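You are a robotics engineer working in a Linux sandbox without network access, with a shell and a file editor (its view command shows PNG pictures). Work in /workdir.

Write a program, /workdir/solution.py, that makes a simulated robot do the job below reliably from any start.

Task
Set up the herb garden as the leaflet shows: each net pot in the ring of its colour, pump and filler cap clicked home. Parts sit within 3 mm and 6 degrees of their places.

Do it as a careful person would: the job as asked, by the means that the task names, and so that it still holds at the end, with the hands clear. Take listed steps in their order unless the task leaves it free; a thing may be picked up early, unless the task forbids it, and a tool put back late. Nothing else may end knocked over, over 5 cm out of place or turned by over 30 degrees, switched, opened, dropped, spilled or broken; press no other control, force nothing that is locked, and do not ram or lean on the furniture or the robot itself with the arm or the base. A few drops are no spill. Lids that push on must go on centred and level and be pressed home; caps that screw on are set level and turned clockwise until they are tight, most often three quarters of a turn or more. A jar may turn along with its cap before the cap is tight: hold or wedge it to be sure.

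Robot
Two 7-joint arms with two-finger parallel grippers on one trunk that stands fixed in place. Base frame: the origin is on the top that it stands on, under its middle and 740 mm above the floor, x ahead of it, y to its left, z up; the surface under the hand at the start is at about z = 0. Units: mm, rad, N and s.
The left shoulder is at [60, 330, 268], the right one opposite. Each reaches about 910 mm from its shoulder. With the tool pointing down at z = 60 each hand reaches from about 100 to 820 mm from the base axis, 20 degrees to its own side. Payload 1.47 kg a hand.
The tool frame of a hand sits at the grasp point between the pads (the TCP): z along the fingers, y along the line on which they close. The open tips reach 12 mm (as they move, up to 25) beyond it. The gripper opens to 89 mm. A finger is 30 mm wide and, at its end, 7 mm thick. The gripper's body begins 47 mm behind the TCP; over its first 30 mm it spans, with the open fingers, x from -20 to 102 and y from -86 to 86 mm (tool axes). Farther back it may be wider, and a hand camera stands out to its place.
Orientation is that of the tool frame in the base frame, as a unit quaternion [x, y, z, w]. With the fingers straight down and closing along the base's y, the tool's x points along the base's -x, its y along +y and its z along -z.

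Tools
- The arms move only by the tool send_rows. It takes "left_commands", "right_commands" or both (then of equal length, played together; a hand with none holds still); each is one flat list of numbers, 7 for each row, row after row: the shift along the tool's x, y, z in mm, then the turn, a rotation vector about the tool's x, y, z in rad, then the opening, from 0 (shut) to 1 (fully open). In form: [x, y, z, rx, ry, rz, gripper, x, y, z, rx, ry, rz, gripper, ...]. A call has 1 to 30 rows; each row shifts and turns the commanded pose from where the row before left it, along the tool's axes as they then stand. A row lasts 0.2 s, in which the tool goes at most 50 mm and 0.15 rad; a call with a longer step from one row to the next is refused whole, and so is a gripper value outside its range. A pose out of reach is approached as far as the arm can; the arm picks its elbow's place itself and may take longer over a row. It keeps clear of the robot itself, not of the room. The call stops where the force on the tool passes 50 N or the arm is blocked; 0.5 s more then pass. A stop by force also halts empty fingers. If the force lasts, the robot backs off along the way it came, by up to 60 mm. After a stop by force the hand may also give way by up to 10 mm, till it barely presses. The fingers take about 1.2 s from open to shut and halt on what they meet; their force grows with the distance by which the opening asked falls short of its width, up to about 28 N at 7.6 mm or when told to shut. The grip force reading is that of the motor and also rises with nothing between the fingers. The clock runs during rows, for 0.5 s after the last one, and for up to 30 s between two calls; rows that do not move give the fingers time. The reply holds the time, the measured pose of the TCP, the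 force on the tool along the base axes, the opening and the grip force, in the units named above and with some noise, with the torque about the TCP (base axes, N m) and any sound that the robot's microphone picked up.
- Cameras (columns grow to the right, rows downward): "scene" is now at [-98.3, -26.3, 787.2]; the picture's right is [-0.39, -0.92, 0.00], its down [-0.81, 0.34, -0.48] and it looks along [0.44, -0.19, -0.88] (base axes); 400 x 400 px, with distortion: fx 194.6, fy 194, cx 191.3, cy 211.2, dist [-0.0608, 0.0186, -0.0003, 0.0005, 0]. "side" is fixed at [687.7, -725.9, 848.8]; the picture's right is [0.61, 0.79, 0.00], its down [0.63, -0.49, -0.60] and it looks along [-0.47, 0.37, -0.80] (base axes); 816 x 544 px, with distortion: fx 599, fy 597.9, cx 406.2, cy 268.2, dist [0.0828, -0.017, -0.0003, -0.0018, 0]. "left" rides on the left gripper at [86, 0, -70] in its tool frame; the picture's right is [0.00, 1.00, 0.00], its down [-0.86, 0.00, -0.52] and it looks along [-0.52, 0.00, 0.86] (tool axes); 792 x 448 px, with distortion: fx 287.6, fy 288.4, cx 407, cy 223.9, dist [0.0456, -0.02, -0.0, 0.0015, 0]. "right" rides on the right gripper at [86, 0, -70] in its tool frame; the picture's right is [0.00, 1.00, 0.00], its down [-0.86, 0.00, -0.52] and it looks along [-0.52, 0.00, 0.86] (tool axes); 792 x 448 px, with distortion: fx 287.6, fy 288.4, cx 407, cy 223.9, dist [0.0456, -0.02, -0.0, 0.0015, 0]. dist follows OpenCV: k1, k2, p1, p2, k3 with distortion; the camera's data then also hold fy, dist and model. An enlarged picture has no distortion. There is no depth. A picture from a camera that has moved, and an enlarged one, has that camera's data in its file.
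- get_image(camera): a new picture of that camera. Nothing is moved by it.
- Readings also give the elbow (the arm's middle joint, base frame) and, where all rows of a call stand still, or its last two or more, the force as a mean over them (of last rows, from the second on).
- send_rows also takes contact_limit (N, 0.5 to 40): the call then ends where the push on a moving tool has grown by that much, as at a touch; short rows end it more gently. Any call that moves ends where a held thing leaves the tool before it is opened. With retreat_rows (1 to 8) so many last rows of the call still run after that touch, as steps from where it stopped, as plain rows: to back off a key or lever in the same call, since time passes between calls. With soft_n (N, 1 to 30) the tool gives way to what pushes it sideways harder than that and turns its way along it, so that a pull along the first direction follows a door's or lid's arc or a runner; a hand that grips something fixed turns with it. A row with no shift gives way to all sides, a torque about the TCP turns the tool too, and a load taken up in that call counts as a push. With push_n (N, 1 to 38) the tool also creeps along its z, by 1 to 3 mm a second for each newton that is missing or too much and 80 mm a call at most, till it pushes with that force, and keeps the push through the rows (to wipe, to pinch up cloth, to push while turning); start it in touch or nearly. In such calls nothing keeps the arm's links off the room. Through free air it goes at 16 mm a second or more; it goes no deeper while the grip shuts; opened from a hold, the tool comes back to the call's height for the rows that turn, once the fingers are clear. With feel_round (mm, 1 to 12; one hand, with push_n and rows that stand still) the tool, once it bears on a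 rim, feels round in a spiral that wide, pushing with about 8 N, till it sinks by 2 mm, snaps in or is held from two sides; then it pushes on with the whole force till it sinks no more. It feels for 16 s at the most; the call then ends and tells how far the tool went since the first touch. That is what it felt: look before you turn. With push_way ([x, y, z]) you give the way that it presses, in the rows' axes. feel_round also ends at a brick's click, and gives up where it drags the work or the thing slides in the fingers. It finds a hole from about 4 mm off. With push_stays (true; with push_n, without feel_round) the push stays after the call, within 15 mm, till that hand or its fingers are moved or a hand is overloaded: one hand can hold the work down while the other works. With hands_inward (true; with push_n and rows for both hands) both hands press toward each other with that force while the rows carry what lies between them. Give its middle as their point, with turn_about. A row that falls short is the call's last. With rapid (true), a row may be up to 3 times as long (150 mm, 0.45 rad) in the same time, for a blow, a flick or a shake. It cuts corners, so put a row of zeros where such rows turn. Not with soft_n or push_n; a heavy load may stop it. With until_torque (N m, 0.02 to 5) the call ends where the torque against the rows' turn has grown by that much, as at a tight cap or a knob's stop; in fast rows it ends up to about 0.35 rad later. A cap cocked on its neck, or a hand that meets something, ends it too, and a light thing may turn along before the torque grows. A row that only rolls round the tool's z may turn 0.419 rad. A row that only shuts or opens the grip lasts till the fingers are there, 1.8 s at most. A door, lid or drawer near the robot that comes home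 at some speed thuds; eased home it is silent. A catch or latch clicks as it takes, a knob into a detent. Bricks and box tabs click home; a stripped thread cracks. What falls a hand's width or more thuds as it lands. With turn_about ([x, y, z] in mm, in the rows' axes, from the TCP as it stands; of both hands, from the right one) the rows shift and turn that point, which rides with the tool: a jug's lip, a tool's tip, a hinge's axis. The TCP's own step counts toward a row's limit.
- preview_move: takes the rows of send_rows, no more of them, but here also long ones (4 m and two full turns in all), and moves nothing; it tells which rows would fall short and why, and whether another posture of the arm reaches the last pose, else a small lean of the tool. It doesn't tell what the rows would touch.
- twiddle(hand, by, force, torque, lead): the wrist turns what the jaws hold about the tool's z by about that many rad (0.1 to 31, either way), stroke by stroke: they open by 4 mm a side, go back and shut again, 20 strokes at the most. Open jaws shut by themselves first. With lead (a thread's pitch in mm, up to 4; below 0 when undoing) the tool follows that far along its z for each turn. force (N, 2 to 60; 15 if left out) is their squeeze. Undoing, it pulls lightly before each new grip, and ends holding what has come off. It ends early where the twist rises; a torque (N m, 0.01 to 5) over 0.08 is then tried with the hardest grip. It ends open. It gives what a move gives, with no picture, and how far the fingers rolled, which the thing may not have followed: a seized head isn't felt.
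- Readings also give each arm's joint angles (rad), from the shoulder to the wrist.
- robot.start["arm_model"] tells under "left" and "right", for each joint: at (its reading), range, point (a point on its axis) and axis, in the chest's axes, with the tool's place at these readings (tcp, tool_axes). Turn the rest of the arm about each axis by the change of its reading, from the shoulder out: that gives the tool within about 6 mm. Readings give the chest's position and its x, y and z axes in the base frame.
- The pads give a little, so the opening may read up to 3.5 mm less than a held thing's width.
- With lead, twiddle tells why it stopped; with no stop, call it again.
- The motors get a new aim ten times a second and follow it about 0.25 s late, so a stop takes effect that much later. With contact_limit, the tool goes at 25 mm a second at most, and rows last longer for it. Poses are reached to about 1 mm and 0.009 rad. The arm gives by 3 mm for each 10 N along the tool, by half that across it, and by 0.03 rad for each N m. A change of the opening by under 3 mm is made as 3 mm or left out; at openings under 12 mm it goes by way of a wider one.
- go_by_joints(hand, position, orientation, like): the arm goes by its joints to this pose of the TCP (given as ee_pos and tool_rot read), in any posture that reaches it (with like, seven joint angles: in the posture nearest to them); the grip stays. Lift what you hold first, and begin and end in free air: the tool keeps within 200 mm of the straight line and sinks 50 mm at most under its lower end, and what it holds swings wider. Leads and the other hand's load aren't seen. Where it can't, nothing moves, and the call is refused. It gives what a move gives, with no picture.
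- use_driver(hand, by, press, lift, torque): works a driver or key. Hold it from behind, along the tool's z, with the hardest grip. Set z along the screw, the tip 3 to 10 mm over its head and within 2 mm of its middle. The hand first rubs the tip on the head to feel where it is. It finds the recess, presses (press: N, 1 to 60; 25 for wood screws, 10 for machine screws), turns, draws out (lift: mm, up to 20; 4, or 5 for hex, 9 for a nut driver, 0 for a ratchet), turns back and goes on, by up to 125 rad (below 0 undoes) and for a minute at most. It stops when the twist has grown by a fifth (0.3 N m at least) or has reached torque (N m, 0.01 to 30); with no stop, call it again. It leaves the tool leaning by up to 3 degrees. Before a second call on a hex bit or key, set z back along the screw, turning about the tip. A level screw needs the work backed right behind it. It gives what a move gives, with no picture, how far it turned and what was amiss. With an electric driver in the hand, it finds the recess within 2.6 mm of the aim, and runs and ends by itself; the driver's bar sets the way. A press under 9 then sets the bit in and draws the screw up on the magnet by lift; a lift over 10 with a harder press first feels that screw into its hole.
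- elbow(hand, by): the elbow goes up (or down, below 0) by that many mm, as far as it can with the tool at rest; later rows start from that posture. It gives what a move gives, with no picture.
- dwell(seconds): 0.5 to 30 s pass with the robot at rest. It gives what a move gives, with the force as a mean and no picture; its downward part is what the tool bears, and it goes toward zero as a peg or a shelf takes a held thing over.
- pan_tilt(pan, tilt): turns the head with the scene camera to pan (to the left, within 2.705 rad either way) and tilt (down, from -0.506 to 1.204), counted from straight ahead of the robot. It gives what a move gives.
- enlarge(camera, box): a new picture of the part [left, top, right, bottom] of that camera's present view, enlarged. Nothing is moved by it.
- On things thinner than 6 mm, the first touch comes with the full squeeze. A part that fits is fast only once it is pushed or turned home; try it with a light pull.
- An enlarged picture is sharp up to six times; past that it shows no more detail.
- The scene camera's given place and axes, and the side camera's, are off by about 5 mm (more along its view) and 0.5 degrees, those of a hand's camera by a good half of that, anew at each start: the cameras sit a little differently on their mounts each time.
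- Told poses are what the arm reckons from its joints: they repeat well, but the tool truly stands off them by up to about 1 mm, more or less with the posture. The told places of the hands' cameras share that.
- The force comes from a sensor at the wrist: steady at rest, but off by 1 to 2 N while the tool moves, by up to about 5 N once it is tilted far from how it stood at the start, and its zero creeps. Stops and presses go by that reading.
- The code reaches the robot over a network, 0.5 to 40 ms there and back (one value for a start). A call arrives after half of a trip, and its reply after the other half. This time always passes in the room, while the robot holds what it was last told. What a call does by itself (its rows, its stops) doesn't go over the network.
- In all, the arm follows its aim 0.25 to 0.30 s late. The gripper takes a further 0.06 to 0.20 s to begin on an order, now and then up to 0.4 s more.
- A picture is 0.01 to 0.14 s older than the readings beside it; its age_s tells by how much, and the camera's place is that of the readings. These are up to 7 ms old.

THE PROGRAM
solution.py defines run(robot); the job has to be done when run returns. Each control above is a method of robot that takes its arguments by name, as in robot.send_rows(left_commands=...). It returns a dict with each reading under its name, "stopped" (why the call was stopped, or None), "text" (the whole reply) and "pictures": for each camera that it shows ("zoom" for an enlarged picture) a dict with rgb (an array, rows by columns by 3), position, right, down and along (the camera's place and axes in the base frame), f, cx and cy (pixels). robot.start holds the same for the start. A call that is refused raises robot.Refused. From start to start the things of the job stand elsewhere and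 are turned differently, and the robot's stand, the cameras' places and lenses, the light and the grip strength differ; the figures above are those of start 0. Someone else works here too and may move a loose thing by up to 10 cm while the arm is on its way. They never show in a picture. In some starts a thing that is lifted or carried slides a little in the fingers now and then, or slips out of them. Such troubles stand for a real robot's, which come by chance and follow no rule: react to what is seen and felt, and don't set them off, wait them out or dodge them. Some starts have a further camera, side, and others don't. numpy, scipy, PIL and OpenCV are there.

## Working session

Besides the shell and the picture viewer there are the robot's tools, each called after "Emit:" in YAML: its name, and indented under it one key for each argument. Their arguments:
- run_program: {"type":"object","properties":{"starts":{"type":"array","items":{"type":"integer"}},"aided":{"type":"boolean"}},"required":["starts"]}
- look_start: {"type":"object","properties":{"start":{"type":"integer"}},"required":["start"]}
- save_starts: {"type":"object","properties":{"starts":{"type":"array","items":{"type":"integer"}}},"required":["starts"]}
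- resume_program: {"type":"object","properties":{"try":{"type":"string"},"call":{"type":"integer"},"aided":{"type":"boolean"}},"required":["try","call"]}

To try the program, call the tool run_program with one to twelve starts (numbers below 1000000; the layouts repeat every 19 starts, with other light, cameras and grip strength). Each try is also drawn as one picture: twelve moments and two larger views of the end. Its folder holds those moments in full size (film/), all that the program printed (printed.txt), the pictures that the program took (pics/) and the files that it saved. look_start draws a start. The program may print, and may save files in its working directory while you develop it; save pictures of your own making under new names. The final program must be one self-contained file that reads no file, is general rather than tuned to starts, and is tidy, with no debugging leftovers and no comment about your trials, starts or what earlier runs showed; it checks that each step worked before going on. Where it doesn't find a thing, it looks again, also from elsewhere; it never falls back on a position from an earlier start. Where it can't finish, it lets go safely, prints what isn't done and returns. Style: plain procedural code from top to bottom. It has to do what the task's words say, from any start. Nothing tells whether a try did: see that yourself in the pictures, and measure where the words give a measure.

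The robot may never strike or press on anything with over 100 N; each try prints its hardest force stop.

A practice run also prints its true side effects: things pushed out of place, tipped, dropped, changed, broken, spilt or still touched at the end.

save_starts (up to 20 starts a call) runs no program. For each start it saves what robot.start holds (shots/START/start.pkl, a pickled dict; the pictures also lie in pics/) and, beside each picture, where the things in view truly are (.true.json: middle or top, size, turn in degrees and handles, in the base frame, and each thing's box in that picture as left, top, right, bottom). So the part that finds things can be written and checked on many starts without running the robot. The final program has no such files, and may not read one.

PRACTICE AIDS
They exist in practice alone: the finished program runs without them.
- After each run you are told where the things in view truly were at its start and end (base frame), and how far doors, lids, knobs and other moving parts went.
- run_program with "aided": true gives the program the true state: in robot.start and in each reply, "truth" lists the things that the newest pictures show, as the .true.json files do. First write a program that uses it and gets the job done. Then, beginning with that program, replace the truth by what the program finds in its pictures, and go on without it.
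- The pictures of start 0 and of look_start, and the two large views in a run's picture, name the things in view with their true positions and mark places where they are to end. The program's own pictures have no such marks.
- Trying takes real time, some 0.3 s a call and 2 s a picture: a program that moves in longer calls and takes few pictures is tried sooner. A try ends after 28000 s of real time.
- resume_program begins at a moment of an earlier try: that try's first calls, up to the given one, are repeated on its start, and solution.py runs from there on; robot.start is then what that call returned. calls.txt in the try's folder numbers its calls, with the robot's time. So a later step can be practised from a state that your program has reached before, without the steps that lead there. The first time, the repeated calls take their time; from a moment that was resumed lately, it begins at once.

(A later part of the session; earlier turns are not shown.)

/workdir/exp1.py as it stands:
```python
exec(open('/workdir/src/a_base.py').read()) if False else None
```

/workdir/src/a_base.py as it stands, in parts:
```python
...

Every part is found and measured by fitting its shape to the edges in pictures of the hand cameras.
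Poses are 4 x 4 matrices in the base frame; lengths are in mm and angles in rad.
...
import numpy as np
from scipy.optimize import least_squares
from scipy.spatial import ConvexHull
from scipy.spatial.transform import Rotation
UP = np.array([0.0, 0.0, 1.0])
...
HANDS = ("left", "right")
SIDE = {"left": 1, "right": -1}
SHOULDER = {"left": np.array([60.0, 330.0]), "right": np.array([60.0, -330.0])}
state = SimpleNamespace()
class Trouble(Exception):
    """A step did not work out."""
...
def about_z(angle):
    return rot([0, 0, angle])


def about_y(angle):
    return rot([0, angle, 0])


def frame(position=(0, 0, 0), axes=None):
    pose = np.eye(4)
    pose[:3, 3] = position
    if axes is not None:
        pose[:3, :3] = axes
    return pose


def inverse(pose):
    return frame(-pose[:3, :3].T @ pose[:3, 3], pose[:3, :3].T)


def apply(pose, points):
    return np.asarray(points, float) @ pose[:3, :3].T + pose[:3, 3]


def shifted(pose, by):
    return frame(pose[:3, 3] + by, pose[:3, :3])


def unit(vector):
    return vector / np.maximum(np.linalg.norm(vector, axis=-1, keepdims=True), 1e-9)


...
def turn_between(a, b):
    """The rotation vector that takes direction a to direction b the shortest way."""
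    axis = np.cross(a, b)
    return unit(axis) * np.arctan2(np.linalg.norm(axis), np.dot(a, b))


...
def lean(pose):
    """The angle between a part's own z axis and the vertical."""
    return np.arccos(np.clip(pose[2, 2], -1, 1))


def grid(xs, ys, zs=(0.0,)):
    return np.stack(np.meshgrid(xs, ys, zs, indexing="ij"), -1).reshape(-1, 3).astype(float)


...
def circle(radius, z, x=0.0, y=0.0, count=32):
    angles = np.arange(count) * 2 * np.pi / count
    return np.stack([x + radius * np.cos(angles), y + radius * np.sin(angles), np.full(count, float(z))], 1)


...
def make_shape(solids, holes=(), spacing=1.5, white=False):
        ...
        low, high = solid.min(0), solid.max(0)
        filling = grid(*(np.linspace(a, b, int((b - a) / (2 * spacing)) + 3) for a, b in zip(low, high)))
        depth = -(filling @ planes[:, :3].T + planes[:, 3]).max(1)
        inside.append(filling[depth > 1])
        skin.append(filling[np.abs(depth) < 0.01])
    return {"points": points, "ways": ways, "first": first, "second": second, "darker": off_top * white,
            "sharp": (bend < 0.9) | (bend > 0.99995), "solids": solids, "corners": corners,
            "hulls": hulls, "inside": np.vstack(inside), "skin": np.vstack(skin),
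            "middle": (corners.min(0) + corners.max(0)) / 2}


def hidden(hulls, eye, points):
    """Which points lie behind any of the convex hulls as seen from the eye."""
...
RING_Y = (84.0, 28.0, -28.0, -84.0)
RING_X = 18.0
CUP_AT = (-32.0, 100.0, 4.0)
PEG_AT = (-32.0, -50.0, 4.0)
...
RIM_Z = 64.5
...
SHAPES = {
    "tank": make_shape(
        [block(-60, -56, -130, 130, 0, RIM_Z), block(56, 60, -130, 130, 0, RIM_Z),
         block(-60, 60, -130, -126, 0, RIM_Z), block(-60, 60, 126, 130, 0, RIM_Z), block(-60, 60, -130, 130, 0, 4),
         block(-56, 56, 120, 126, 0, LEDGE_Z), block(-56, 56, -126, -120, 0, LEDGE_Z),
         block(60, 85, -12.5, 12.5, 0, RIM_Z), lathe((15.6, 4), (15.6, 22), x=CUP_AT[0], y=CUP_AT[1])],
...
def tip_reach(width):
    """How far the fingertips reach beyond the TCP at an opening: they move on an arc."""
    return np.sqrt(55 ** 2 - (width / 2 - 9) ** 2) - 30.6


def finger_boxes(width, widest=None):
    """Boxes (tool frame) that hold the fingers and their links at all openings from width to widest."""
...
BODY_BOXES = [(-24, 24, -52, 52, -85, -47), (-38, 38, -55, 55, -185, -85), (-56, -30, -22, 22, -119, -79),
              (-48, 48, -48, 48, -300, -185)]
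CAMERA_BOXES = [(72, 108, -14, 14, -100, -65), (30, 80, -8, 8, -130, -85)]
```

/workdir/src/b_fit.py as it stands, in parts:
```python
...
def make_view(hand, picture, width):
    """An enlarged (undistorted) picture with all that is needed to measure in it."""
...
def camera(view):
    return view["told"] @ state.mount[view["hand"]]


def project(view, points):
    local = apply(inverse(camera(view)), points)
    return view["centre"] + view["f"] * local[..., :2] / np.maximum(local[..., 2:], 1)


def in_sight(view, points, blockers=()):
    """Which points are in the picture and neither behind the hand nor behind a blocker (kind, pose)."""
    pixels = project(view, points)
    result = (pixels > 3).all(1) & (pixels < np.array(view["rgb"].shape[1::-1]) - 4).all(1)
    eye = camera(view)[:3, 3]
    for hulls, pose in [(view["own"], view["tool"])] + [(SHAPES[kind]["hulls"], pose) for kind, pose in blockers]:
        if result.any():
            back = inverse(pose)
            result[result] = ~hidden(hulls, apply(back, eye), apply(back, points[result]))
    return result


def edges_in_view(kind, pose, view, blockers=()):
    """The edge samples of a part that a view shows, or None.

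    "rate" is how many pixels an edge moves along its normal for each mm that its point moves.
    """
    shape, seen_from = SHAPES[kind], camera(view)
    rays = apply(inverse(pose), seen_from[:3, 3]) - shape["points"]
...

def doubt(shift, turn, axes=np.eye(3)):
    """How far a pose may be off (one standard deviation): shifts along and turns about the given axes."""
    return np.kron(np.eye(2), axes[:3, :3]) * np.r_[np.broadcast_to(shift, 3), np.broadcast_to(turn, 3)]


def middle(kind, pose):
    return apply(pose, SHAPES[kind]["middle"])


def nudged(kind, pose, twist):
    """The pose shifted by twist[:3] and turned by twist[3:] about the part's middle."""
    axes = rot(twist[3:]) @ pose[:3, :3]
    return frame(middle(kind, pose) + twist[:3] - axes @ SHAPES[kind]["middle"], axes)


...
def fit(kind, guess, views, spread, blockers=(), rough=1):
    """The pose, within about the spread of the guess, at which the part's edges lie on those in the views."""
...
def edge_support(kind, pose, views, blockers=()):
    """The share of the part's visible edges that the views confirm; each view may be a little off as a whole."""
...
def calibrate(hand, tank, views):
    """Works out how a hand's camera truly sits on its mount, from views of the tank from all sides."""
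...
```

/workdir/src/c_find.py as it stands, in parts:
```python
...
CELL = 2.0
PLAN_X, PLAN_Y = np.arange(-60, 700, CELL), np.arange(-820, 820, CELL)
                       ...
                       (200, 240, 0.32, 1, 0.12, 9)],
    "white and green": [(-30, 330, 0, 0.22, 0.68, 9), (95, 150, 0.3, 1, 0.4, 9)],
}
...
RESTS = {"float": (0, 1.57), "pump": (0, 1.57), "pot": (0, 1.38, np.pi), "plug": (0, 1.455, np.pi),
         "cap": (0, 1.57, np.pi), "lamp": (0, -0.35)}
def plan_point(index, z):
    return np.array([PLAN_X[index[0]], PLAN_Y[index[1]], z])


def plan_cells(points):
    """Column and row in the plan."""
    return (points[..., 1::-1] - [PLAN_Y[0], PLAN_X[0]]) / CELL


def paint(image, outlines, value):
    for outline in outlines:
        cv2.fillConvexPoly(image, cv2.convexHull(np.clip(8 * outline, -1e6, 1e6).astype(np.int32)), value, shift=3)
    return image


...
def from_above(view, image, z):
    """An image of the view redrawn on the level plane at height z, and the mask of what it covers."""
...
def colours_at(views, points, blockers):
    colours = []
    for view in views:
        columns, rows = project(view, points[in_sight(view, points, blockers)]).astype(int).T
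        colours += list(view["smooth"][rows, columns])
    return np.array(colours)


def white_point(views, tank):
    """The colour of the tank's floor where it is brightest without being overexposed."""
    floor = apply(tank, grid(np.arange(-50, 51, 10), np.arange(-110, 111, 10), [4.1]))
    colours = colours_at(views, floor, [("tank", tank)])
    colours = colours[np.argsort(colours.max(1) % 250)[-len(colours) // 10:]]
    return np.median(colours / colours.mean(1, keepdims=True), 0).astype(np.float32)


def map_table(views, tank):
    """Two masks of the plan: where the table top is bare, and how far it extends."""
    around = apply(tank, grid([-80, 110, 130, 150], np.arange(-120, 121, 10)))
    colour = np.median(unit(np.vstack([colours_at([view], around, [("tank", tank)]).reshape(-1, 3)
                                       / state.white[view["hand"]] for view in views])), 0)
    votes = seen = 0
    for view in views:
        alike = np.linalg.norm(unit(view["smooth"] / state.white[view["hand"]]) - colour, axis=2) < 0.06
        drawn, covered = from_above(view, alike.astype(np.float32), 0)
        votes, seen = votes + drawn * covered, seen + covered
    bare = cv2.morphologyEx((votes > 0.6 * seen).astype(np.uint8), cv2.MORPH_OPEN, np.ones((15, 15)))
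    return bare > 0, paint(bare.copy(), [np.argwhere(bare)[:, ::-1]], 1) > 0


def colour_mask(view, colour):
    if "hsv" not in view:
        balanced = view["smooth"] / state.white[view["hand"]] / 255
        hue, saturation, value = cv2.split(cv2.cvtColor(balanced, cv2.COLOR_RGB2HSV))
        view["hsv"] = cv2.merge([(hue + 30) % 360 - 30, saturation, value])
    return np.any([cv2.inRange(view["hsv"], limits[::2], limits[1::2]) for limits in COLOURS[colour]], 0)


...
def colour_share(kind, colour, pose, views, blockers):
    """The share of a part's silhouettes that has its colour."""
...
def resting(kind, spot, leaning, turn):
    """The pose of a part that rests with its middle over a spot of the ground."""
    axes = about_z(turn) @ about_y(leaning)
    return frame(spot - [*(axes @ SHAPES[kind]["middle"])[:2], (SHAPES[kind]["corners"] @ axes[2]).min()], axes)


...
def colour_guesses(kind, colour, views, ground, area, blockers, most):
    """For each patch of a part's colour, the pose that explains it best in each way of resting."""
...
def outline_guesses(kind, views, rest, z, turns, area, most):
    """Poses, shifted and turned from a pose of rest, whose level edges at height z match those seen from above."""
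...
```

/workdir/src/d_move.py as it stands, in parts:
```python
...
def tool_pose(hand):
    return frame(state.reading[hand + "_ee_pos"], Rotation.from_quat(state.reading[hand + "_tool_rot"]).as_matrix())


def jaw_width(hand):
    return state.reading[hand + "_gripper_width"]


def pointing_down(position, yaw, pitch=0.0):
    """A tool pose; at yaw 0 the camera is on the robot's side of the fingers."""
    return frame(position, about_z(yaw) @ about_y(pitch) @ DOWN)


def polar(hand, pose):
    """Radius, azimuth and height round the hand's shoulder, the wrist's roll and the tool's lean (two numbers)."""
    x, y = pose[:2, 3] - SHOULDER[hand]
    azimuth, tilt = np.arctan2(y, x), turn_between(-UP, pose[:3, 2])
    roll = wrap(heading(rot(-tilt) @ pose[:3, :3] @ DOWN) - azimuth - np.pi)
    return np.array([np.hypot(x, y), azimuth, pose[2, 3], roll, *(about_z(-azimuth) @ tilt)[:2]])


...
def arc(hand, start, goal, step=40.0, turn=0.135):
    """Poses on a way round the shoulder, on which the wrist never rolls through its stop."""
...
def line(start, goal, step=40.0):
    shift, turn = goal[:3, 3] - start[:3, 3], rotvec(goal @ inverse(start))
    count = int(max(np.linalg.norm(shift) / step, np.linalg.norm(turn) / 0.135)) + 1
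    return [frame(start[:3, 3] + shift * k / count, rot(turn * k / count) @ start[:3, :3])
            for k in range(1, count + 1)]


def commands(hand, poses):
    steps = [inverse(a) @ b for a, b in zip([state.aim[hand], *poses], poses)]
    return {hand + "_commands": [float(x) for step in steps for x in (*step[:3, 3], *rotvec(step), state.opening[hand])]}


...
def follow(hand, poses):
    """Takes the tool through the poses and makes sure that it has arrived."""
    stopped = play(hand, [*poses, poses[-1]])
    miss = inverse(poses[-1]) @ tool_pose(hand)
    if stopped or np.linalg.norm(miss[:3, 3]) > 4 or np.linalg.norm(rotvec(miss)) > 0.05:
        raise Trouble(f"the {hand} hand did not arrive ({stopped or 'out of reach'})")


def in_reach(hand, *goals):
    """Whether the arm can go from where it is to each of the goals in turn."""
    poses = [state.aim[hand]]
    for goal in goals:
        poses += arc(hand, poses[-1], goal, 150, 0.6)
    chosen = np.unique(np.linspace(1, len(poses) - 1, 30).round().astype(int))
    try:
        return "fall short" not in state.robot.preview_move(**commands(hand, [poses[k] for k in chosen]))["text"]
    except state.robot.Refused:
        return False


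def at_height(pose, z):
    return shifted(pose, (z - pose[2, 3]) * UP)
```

View /workdir/pics/a.png

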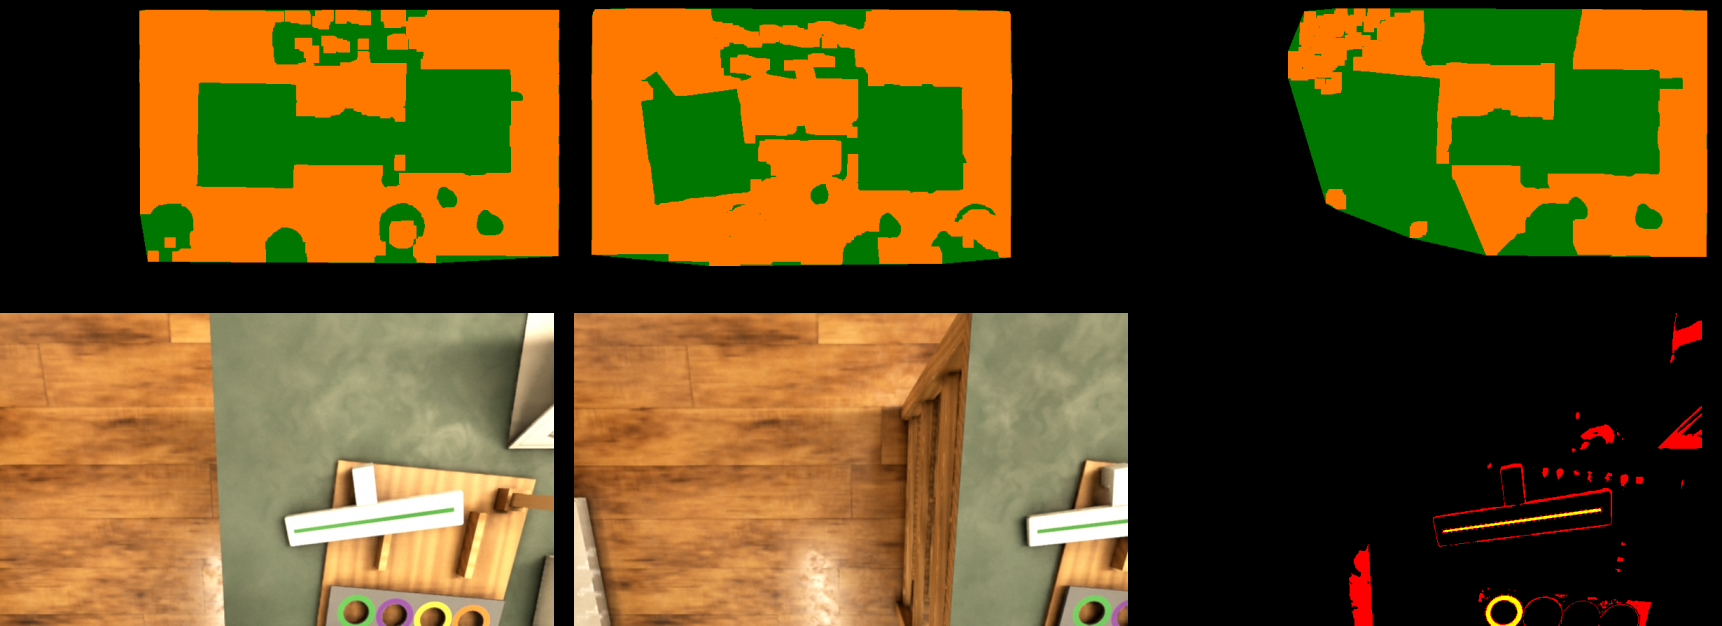

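```bash
cd /workdir; python - <<'E'
s=open('src/c_find.py').read()
s=s.replace('''"white and green": [(-30, 330, 0, 0.22, 0.68, 9), (95, 150, 0.3, 1, 0.4, 9)],''','''"white and green": [(-30, 330, 0, 0.2, 0.68, 9), (180, 260, 0, 0.35, 0.95, 9), (95, 150, 0.3, 1, 0.4, 9)],''')
s=s.replace('''    return np.median(colours / colours.mean(1, keepdims=True), 0).astype(np.float32)''','''    return np.median(colours / colours.mean(1, keepdims=True), 0).astype(np.float32) ** 0.85''')
a=s.index('def map_table'); b=s.index('def colour_mask')
s=s[:a]+'''def disc(diameter):
    return cv2.getStructuringElement(cv2.MORPH_ELLIPSE, (int(diameter / CELL) | 1,) * 2)


def map_table(views, tank):
    """Makes masks of the plan: where the table is, where it is bare and where boards lie on it."""
    around = apply(tank, grid([-80, 110, 130, 150], np.arange(-120, 121, 10)))
    votes = seen = 0
    for hand in HANDS:
        own = [view for view in views if view["hand"] == hand]
        colour = np.median(unit(colours_at(own, around, [("tank", tank)])), 0)
        for view in own:
            alike = np.linalg.norm(unit(view["smooth"]) - colour, axis=2) < 0.06
            drawn, covered = from_above(view, alike.astype(np.float32), 0)
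            votes, seen = votes + drawn * covered, seen + covered
    state.bare = cv2.morphologyEx((votes > 0.6 * seen).astype(np.uint8), cv2.MORPH_OPEN, disc(30))
    table = paint(state.bare.copy(), [np.argwhere(state.bare)[:, ::-1]], 1)
    state.table = cv2.erode(table, disc(40), borderValue=0)
    state.boards = cv2.morphologyEx(table - state.bare, cv2.MORPH_OPEN, disc(90))


'''+s[b:]
s=s.replace('''    return np.array(colours)


def white''','''    return np.reshape(colours, (-1, 3))


def white''')
open('src/c_find.py','w').write(s)

s=open('src/b_fit.py').read()
a=s.index('def doubt'); b=s.index('def middle')
s=s[:a]+'''def doubt(shift, turn, shift_axes=np.eye(3), turn_axes=np.eye(3)):
    """How far a pose may be off (one standard deviation): shifts along and turns about the given axes."""
    return block_diag(shift_axes[:3, :3] * shift, turn_axes[:3, :3] * turn)


'''+s[b:]
s=s.replace('''    for hulls, pose in [(view["own"], view["tool"])] + [(SHAPES[kind]["hulls"], pose) for kind, pose in blockers]:
        if result.any():
            back = inverse(pose)
            result[result] = ~hidden(hulls, apply(back, eye), apply(back, points[result]))
    return result''','''    for hulls, pose in [(view["own"], view["tool"])] + [(SHAPES[kind]["hulls"], pose) for kind, pose in blockers]:
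        if result.any():
            back = inverse(pose)
            result[result] = ~hidden(hulls, apply(back, eye), apply(back, points[result]))
    return result


def in_the_way(kind, pose, views, things):
    """Those of the things (kind, pose) that may hide some of a part in the views."""
    centre, radius = middle(kind, pose), SHAPES[kind]["radius"]
    sight = np.vstack([np.linspace(centre, camera(view)[:3, 3], 20) for view in views])
    return [(other, at) for other, at in things if other != "dome"
            and np.linalg.norm(sight - middle(other, at), axis=1).min() < radius + SHAPES[other]["radius"] + 10]''')
open('src/b_fit.py','w').write(s)

s=open('src/a_base.py').read()
s=s.replace('from scipy.optimize','from scipy.linalg import block_diag\nfrom scipy.optimize')
s=s.replace('''"middle": (corners.min(0) + corners.max(0)) / 2}''','''"middle": (corners.min(0) + corners.max(0)) / 2, "radius": np.linalg.norm(np.ptp(corners, axis=0)) / 2}''')
open('src/a_base.py','w').write(s)
E
cat > src/e_world.py <<'E'


# ---------------------------------------------------------------- what stands where

ROUND = ("float", "pump", "pot", "plug", "dome", "cap")


def scenery(*apart_from):
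    """Kind and pose of all that is known to stand on the table."""
    return state.fixtures + [(part.kind, part.pose) for part in state.parts.values()
                             if part.pose is not None and part.name not in [each.name for each in apart_from]]


def take_view(hand, points=None):
    """Enlarges the part of the hand camera's picture that holds the points, or else all that is above the fingers."""
    lens = state.robot.start["pictures"][hand]
    size, centre = np.array(lens["rgb"].shape[1::-1]), np.array([lens["cx"], lens["cy"]])
    if points is None:
        spot, half = centre * [1, 0], 0.31 * size
    else:
        local = apply(inverse(tool_pose(hand) @ state.camera_on_tool[hand] @ state.mount[hand]), points)
        pixels = np.clip(centre + lens["f"] * local[:, :2] / np.maximum(local[:, 2:], 10), 0, size)
        spot = (pixels.min(0) + pixels.max(0)) / 2
        half = size / 2 * np.clip(1.1 * (np.ptp(pixels, axis=0) / size).max(), 0.3, 1)
    spot = np.clip(spot, half, size - half)
    box = [int(x) for x in (*(spot - half), *(spot + half))]
    return make_view(hand, state.robot.enlarge(camera=hand, box=box)["pictures"]["zoom"], jaw_width(hand))


def showing(views, kind, pose):
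    return [view for view in views if in_sight(view, apply(pose, SHAPES[kind]["corners"])).mean() > 0.3]


def merit(part, pose, views, blockers):
    """How well the views bear out a pose: 0 if they do not."""
    support = edge_support(part.kind, pose, views, blockers)
    share = colour_share(part.kind, part.colour, pose, views, blockers) if part.colour else 1
    return support + share if support > 0.42 and share > 0.6 else 0


def measure(part, guess, views, shift, turn, rough=1):
    """Fits a part near a guess; gives the merit and the pose."""
    views = showing(views, part.kind, guess)
    if not views:
        return 0, guess
    blockers = in_the_way(part.kind, guess, views, scenery(part))
    turn = np.multiply(turn, (1, 1, part.kind not in ROUND))
    pose = fit(part.kind, guess, views, doubt(shift, turn, turn_axes=guess), blockers, rough)
    return merit(part, pose, views, blockers), pose


def ground_levels(spot):
    """The heights of the level surfaces on which a thing may rest at a spot."""
    for name, floor in (("deck", 5), ("tank", 4)):
        pose = state.parts[name].pose
        if pose is not None and (np.abs(apply(inverse(pose), spot)[:2]) < (56, 126)).all():
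            return [pose[2, 3] + floor]
    return [0, 8]


def settled(part, pose):
    """The pose made exactly upright and set down on the ground, where it nearly is so."""
    if lean(pose) < 0.06:
        pose = nudged(part.kind, pose, np.r_[0, 0, 0, turn_between(pose[:3, 2], UP)])
    foot = apply(pose, SHAPES[part.kind]["corners"])[:, 2].min()
    gap = min((level - foot for level in ground_levels(pose[:3, 3])), key=abs)
    return shifted(pose, gap * UP) if part.kind in ROUND and abs(gap) < 5 else pose


def guesses_for(part, views, area, ground):
    """Rough poses of a part, with how far they may be off."""
    others = scenery(part)
    if part.kind in RESTS:
        known = [(kind, pose) for kind, pose in others if kind not in ("tank", "deck", "dome") or part.kind == "lamp"]
        guesses = colour_guesses(part.kind, part.colour, views, ground, area, known, 5)[:8]
        return guesses, *((6, (0.1, 0.1, 0.06)) if part.kind == "lamp" else (3, (0.12, 0.05, 0)))
    free = area.copy()
    for kind, pose in others:
        if kind not in ("tank", "deck", "rack"):
            paint(free, [plan_cells(apply(pose, solid)) for solid in SHAPES[kind]["solids"]], 0)
    foot, top, turns, most, turn = {"tank": (0, RIM_Z, range(-180, 180, 4), 2, (0.001, 0.001, 0.03)),
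                                    "deck": (ground + 16, 5, range(-180, 180, 4), 2, (0.005, 0.005, 0.03)),
                                    "post": (8, 170, range(-45, 45, 10), 8, (0.005, 0.005, 0.1)),
                                    "dome": (ground + 2, 34, [0], 6, 0.1)}[part.kind]
    return outline_guesses(part.kind, views, frame(foot * UP), foot + top, np.radians(turns), free, most), 3, turn


def search(part, views, area, ground=4):
    """Looks for a part in the views, within an area of the plan, and notes where it is."""
    guesses, shift, turn = guesses_for(part, views, area, ground)
    found = [measure(part, guess, views, shift, turn, rough=2) for guess in guesses]
    taken = [middle(kind, pose) for kind, pose in scenery(part) if kind == part.kind]
    found = [(score, pose) for score, pose in found
             if score and all(np.linalg.norm(middle(part.kind, pose) - spot) > 22 for spot in taken)]
    part.pose = settled(part, max(found, key=lambda each: each[0])[1]) if found else None
    return bool(found)


def ring_colours(views):
    """The colour of each of the deck's rings."""
    shares = np.zeros((4, 4))
    for view in views:
        for row, y in enumerate(RING_Y):
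            points = apply(state.parts["deck"].pose, circle(23, 5, RING_X, y))
            columns, rows = project(view, points[in_sight(view, points)]).astype(int).T
            shares[row] += [colour_mask(view, colour)[rows, columns].sum() if len(rows) else 0
                            for colour in POT_COLOURS]
    return [POT_COLOURS[k] for k in linear_sum_assignment(shares, maximize=True)[1]]


# ---------------------------------------------------------------- keeping clear of things

def obstacles(*apart_from):
    """Points on the surfaces of all that the hand must not touch."""
    cells = np.argwhere(state.boards[::3, ::3]) * 3
    boards = np.column_stack([PLAN_X[cells[:, 0]], PLAN_Y[cells[:, 1]], np.full(len(cells), 8.0)])
    return np.vstack([boards] + [apply(pose, SHAPES[kind]["skin"]) for kind, pose in scenery(*apart_from)])


def hand_boxes(width, widest=None):
    return finger_boxes(width, widest) + [np.add(box, (-5, 5) * 3) for box in BODY_BOXES + CAMERA_BOXES]


def clearance(pose, boxes, points):
    """The least distance, up to 30 mm, from boxes that ride on the tool to the points and to the table."""
    low, high = np.reshape(boxes, (-1, 3, 2)).transpose(2, 0, 1)
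    gap = min(30, (apply(pose, (low + high) / 2)[:, 2] - (high - low) / 2 @ np.abs(pose[2, :3])).min())
    local = apply(inverse(pose), points)
    local = local[((local > low.min(0) - 30) & (local < high.max(0) + 30)).all(1)]
    for box_low, box_high in zip(low, high):
        outside = np.maximum(np.maximum(box_low - local, local - box_high), 0)
        gap = np.sqrt((outside * outside).sum(1).min(initial=max(gap, 0) ** 2))
    return gap


def travel(hand, goal):
    """Goes up, across at the lowest height at which the hand and what it holds clear everything, and down."""
    start, held = state.aim[hand], state.held
    boxes, points = hand_boxes(jaw_width(hand), 89 * state.opening[hand] + 10), obstacles()
    if held:
        for solid in SHAPES[held.part.kind]["solids"]:
            corners = apply(held.pose, solid)
            boxes.append(np.column_stack([corners.min(0), corners.max(0)]).ravel())
    low, high = sorted([start[2, 3], goal[2, 3]])
    for z in [None, *np.arange(high, max(high, 400) + 1, 25)]:
        up, over = (start, goal) if z is None else (at_height(start, z), at_height(goal, z))
        gaps = (clearance(pose, boxes, points) for pose in arc(hand, up, over, 25))
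        margin = min(20, *(clearance(pose, boxes, state.robot_points) - 1 for pose in (up, over)))
        if all(gap >= margin for gap in gaps) and in_reach(hand, up, over, goal):
            legs = [line(start, up), arc(hand, up, over), line(over, goal)]
            follow(hand, [pose for leg in legs for pose in leg + leg[-1:]][:-1] if z is not None else legs[1])
            return
    raise Trouble(f"the {hand} hand has no free way")


def park(hand):
    goal = pointing_down((230, 600 * SIDE[hand], 380), np.pi)
    if np.linalg.norm(state.aim[hand][:3, 3] - goal[:3, 3]) > 10:
        travel(hand, goal)


def make_room(hand):
    """Sends the other hand out of the way."""
    park(HANDS[1 - HANDS.index(hand)])


# ---------------------------------------------------------------- looking round

SURVEY = ((280, 560, 380, 0), (280, 330, 380, 0), (260, 60, 380, 0),
          (410, 60, 380, 0.3), (410, 330, 380, 0.3), (410, 560, 380, 0.3))
SECOND_SURVEY = ((400, 670, 330, 0.15), (400, 450, 330, 0.15), (400, 190, 330, 0.15),
                 (230, 150, 300, -0.15), (320, 400, 300, -0.15), (200, 620, 300, -0.15))


def survey(stations):
    """Views of the whole table."""
    views = []
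    for hand in HANDS:
        make_room(hand)
        for x, y, z, pitch in stations:
            try:
                travel(hand, pointing_down((x, SIDE[hand] * y, z), np.pi, pitch))
                views.append(take_view(hand))
            except Trouble:
                continue
    return views


def views_round(hand, spot, stations):
    """Views of a spot from above, each with a roll of the wrist and a distance."""
    views = []
    for roll, distance in stations:
        pose = pointing_down((0, 0, 0), np.arctan2(*(spot[:2] - SHOULDER[hand])[::-1]) + np.pi + roll)
        try:
            travel(hand, shifted(pose, spot - apply(pose @ state.camera_on_tool[hand],
                                                    distance * unit(np.array([0, -0.2, 1])))))
            views.append(take_view(hand))
        except Trouble:
            continue
    return views


def nearer_hand(spot):
    return "left" if spot[1] > 0 else "right"


def find_again(part, near):
    """Looks for a part round a spot, then over the whole table."""
    hand, part.pose = nearer_hand(near), None
    make_room(hand)
    views = views_round(hand, near * [1, 1, 0] + 30 * UP, ((-1.0, 400), (0.0, 400), (1.0, 400)))
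    area = state.table * (np.hypot(PLAN_X[:, None] - near[0], PLAN_Y - near[1]) < 220)
    for stations in (None, SURVEY, SECOND_SURVEY):
        if stations:
            views, area = views + survey(stations), state.table
        deck = state.parts["deck"].pose
        for ground in [4] if deck is None or part.kind not in ROUND else [4, deck[2, 3] + 5]:
            if views and search(part, views, area, ground):
                return
    raise Trouble(f"the {part.name} is not to be seen")


def get_bearings():
    """Finds the tank, calibrates the cameras on it and then finds everything else."""
    tank = state.parts["tank"]
    views = survey(SURVEY)
    if not search(tank, views, state.table):
        views += survey(SECOND_SURVEY)
        if not search(tank, views, state.table):
            raise Trouble("the tank is not to be seen")
    state.white = {hand: white_point(views, tank.pose) for hand in HANDS}
    search(state.parts["post"], views, state.table)
    leaflet = tank.pose @ frame((208, 0, 0))
    state.fixtures.append(("leaflet", fit("leaflet", leaflet, views, doubt((10, 15, 0), (0, 0, 0.02)), rough=3)))
    for hand in HANDS[::-1]:
        make_room(hand)
        stations = [(roll, distance) for k, roll in enumerate((-2.3, -0.8, 0.8, 2.3))
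                    for distance in (410, 190)[::(-1) ** k]]
        own = views_round(hand, apply(tank.pose, RIM_Z * UP), stations)
        own += showing([view for view in views if view["hand"] == hand], "tank", tank.pose)
        tank.pose = calibrate(hand, tank.pose, own)
        state.white[hand] = white_point(own, tank.pose)
    map_table(views, tank.pose)
    for stations in (None, SECOND_SURVEY):
        missing = [part for part in state.parts.values() if part.pose is None or part.name == "post" and not stations]
        views += survey(stations) if missing and stations else []
        for part in missing:
            search(part, views, state.table)
    if state.parts["post"].pose is not None:
        state.fixtures.append(("rack", state.parts["post"].pose))
    if state.parts["deck"].pose is None:
        raise Trouble("the deck is not to be seen")
    state.rings = ring_colours(views)
E
cat > src/f_plan.py <<'E'


# ---------------------------------------------------------------- choosing how to hold a part

# Where the fingertips lie on each kind of part, and how wide it is there.
HOLDS = {"float": [((0, 0, 50), 6), ((0, 0, 10), 24)], "pump": [((0, 0, 12), 32), ((0, 0, 17), 32)],
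         "pot": [((0, 0, 36), 42), ((0, 0, 31), 42)], "plug": [((0, 0, 44.5), 28.4), ((0, 0, 34), 28.4)],
         "dome": [((0, 0, 14), 50)], "cap": [((0, 0, 7.5), 24.8), ((0, 0, 11), 24.8)], "post": [((0, 0, 142), 16)],
         "deck": [((-44, 0, 10.5), 11.2)], "lamp": [((-17, 0, -13), 24.6)]}
BACK_OFF = 70.0
JAW_GAPS = (8.0, 4.0)


def grips(kind, pitches):
    """Ways to hold a part: the tool's pose on it and its width. With a positive pitch the camera is uppermost."""
    sides = {"deck": (np.pi / 2, -np.pi / 2), "lamp": (np.pi, 0)}.get(kind, (0,))
    return [SimpleNamespace(width=width, pose=pointing_down(point, side, pitch) @ frame(-tip_reach(width) * UP))
            for pitch in pitches for point, width in HOLDS[kind] for side in sides]


def spun(kind, pose):
    """All the poses, turned about its axis, in which a part looks the same."""
    count = 24 if kind in ROUND else 4 if kind == "post" else 1
    if kind in ROUND:
        pose = frame(pose[:3, 3], about_z(np.arctan2(pose[1, 2], pose[0, 2])) @ about_y(lean(pose)))
    return [pose @ frame(axes=about_z(2 * np.pi * k / count)) for k in range(count)]


def backed_off(pose, by=BACK_OFF):
    return pose @ frame(-by * UP)


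def strain(hand, pose):
    """How awkward a tool pose is for the arm; infinite if it is not worth asking about."""
    radius, _, _, roll, *_ = polar(hand, pose)
    wrist = apply(pose, -330 * UP)
    wrist_radius = np.linalg.norm(wrist[:2] - SHOULDER[hand])
    if (abs(roll) > 2.8 or pose[2, 2] > -0.15 or not 150 < wrist_radius < 730 or np.hypot(*wrist[:2]) < 90
            or any(np.allclose(pose, failed, atol=(0.1, 0.1, 0.1, 15)) for failed in state.failed[hand])):
        return np.inf
    cramped = max(0, 260 - min(radius, wrist_radius)) / 40
    return (0.3 + cramped) * roll ** 2 + max(0, 260 - wrist_radius) / 20 + max(0, wrist_radius - 620) / 20


def jaw_gap(pose, width, points):
    """How wide the jaws can stand off a part on the way in or out, and the clearance that this leaves."""
    def room(gap):
        boxes, least = hand_boxes(width - 2, width + 2 * gap), 30
        for by in (0, 12, 35, BACK_OFF):
            least = min(least, clearance(backed_off(pose, by), boxes, points)) if least > 0 else 0
        return least
    narrow = room(JAW_GAPS[1])
    return (JAW_GAPS[0] if narrow and room(JAW_GAPS[0]) >= min(narrow, 4) - 0.1 else JAW_GAPS[1]), narrow


def best_pose(hand, poses, width, points, lift=BACK_OFF, tries=4):
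    """The easiest of the tool poses that keeps clear of the points and is in reach, or None."""
    rated = []
    for pose in poses:
        cost = strain(hand, pose)
        if cost < np.inf:
            near = points[np.linalg.norm(points - pose[:3, 3], axis=1) < 380]
            gap, room = jaw_gap(pose, width, near)
            if room > 1.2:
                rated.append((cost + 12 / room + 2 * (gap < JAW_GAPS[0]), pose))
    for _, pose in sorted(rated, key=lambda each: each[0])[:tries]:
        if in_reach(hand, backed_off(pose), pose, shifted(pose, lift * UP), ends=3):
            return pose
    return None


def free_spots(hand, part, points):
    """Spots of bare table within easy reach and with room round them, the nearest to the part first."""
    bare = cv2.erode(state.bare * state.table, disc(70))[::15, ::15]
    spots = np.array([plan_point(15 * index, 0) for index in np.argwhere(bare)])
    radii = np.linalg.norm(spots[:, :2] - SHOULDER[hand], axis=1)
    spots = spots[(radii > 290) & (radii < 620) & (spots[:, 0] > 120)]
    room = cKDTree(points[points[:, 2] > 10, :2]).query(spots[:, :2])[0]
    spots, room = spots[room > 55], room[room > 55]
    return spots[np.argsort(np.linalg.norm(spots - part.pose[:3, 3], axis=1) - 3 * np.minimum(room, 100))]


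def stopover(hand, part, grip, leaning, points):
    """A pose on a free spot, upright or lying with its top towards the arm, in which the grip can leave the part."""
    asked = 0
    for spot in free_spots(hand, part, points)[:60]:
        towards = np.arctan2(*(SHOULDER[hand] - spot[:2])[::-1])
        for turn in (0,) if leaning == 0 else (0, 0.8, -0.8, 1.6, -1.6):
            rest = resting(part.kind, spot, leaning, towards + turn)
            poses = [each @ grip.pose for each in spun(part.kind, rest)[::1 if leaning else 2]]
            poses = [pose for pose in poses if strain(hand, pose) < 4]
            pose = best_pose(hand, poses, grip.width, points, tries=1)
            if pose is not None:
                return pose @ inverse(grip.pose)
    return None


def plan_move(part, goal):
    """Chooses hand, grip and tool pose for taking a part to its goal or, failing that, to a better spot."""
    points = obstacles(part)
    hands = sorted(HANDS, key=lambda hand: np.linalg.norm(part.pose[:2, 3] - SHOULDER[hand]))
    hands = hands[::-1] if np.linalg.norm(part.pose[:2, 3] - SHOULDER[hands[1]]) < 0 else hands
    stages = [(None, (0,))]
    if part.kind in ROUND:
        stages += [(0, (0, -0.3, 0.3, 0.95, -0.5, 0.6, 1.1, -0.65, 0.8, 1.25, 1.35)),
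                   (np.pi / 2 if part.kind == "dome" else RESTS[part.kind][1], (1.4, -1.4, 1.7, -1.7, 2, -2, 2.4, -2.4))]
    for leaning, pitches in stages:
        for grip in grips(part.kind, pitches):
            for hand in hands:
                pick = best_pose(hand, [each @ grip.pose for each in spun(part.kind, part.pose)], grip.width, points)
                if pick is None:
                    continue
                if leaning is None:
                    poses = [each @ grip.pose for each in spun(part.kind, goal)]
                    if best_pose(hand, poses, grip.width, points) is not None:
                        return hand, grip, pick, None
                elif (rest := stopover(hand, part, grip, leaning, points)) is not None:
                    return hand, grip, pick, rest
    raise Trouble(f"no hand can get at the {part.name}")
E
python - <<'E'
s=open('/workdir/src/d_move.py').read()
a=s.index('def in_reach'); b=s.index('def at_height')
s=s[:a]+'''def in_reach(hand, *goals, ends=30):
    """Whether the arm can go to each of the goals in turn; only so many poses at the end of the way count."""
    poses = [state.aim[hand]]
    for goal in goals:
        poses += arc(hand, poses[-1], goal, 150, 0.6)
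    chosen = np.unique(np.linspace(1, len(poses) - 1, 30).round().astype(int))
    try:
        text = state.robot.preview_move(**commands(hand, [poses[k] for k in chosen]))["text"]
    except state.robot.Refused:
        return False
    return "fall short" not in text


'''+s[b:]
open('/workdir/src/d_move.py','w').write(s)
s=open('/workdir/src/a_base.py').read()
s=s.replace('import least_squares','import least_squares, linear_sum_assignment').replace('import ConvexHull','import ConvexHull, cKDTree')
s=s.replace('RING_X = 18.0','RING_X = 18.0\nPOT_COLOURS = ("yellow", "orange", "green", "purple")')
open('/workdir/src/a_base.py','w').write(s)
E
grep -h -o "would fall short.*" runs/00*/printed.txt | cut -c1-420 | awk 'NR%9==1' | head -6
```

```text
would fall short: row 5, 6 (row 5: the arm would meet the robot's body; short by 85.0 mm and 0.0 rad; no clear posture reaches the last pose from here)
would fall short: row 6 (row 6: the arm would meet the robot's body; short by 80.0 mm and 0.0 rad; no clear posture reaches the last pose from here)
would fall short: row 5, 6 (row 5: the arm would meet the robot's body; short by 11.0 mm and 0.0 rad; no clear posture reaches the last pose from here; it does with the tool turned by [-0.209, 0.471, 0.105] rad about the base axes)
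would fall short: row 6 (row 6: the arm would meet the robot's body; short by 24.0 mm and 0.0 rad; another posture of the arm reaches the last pose)
```

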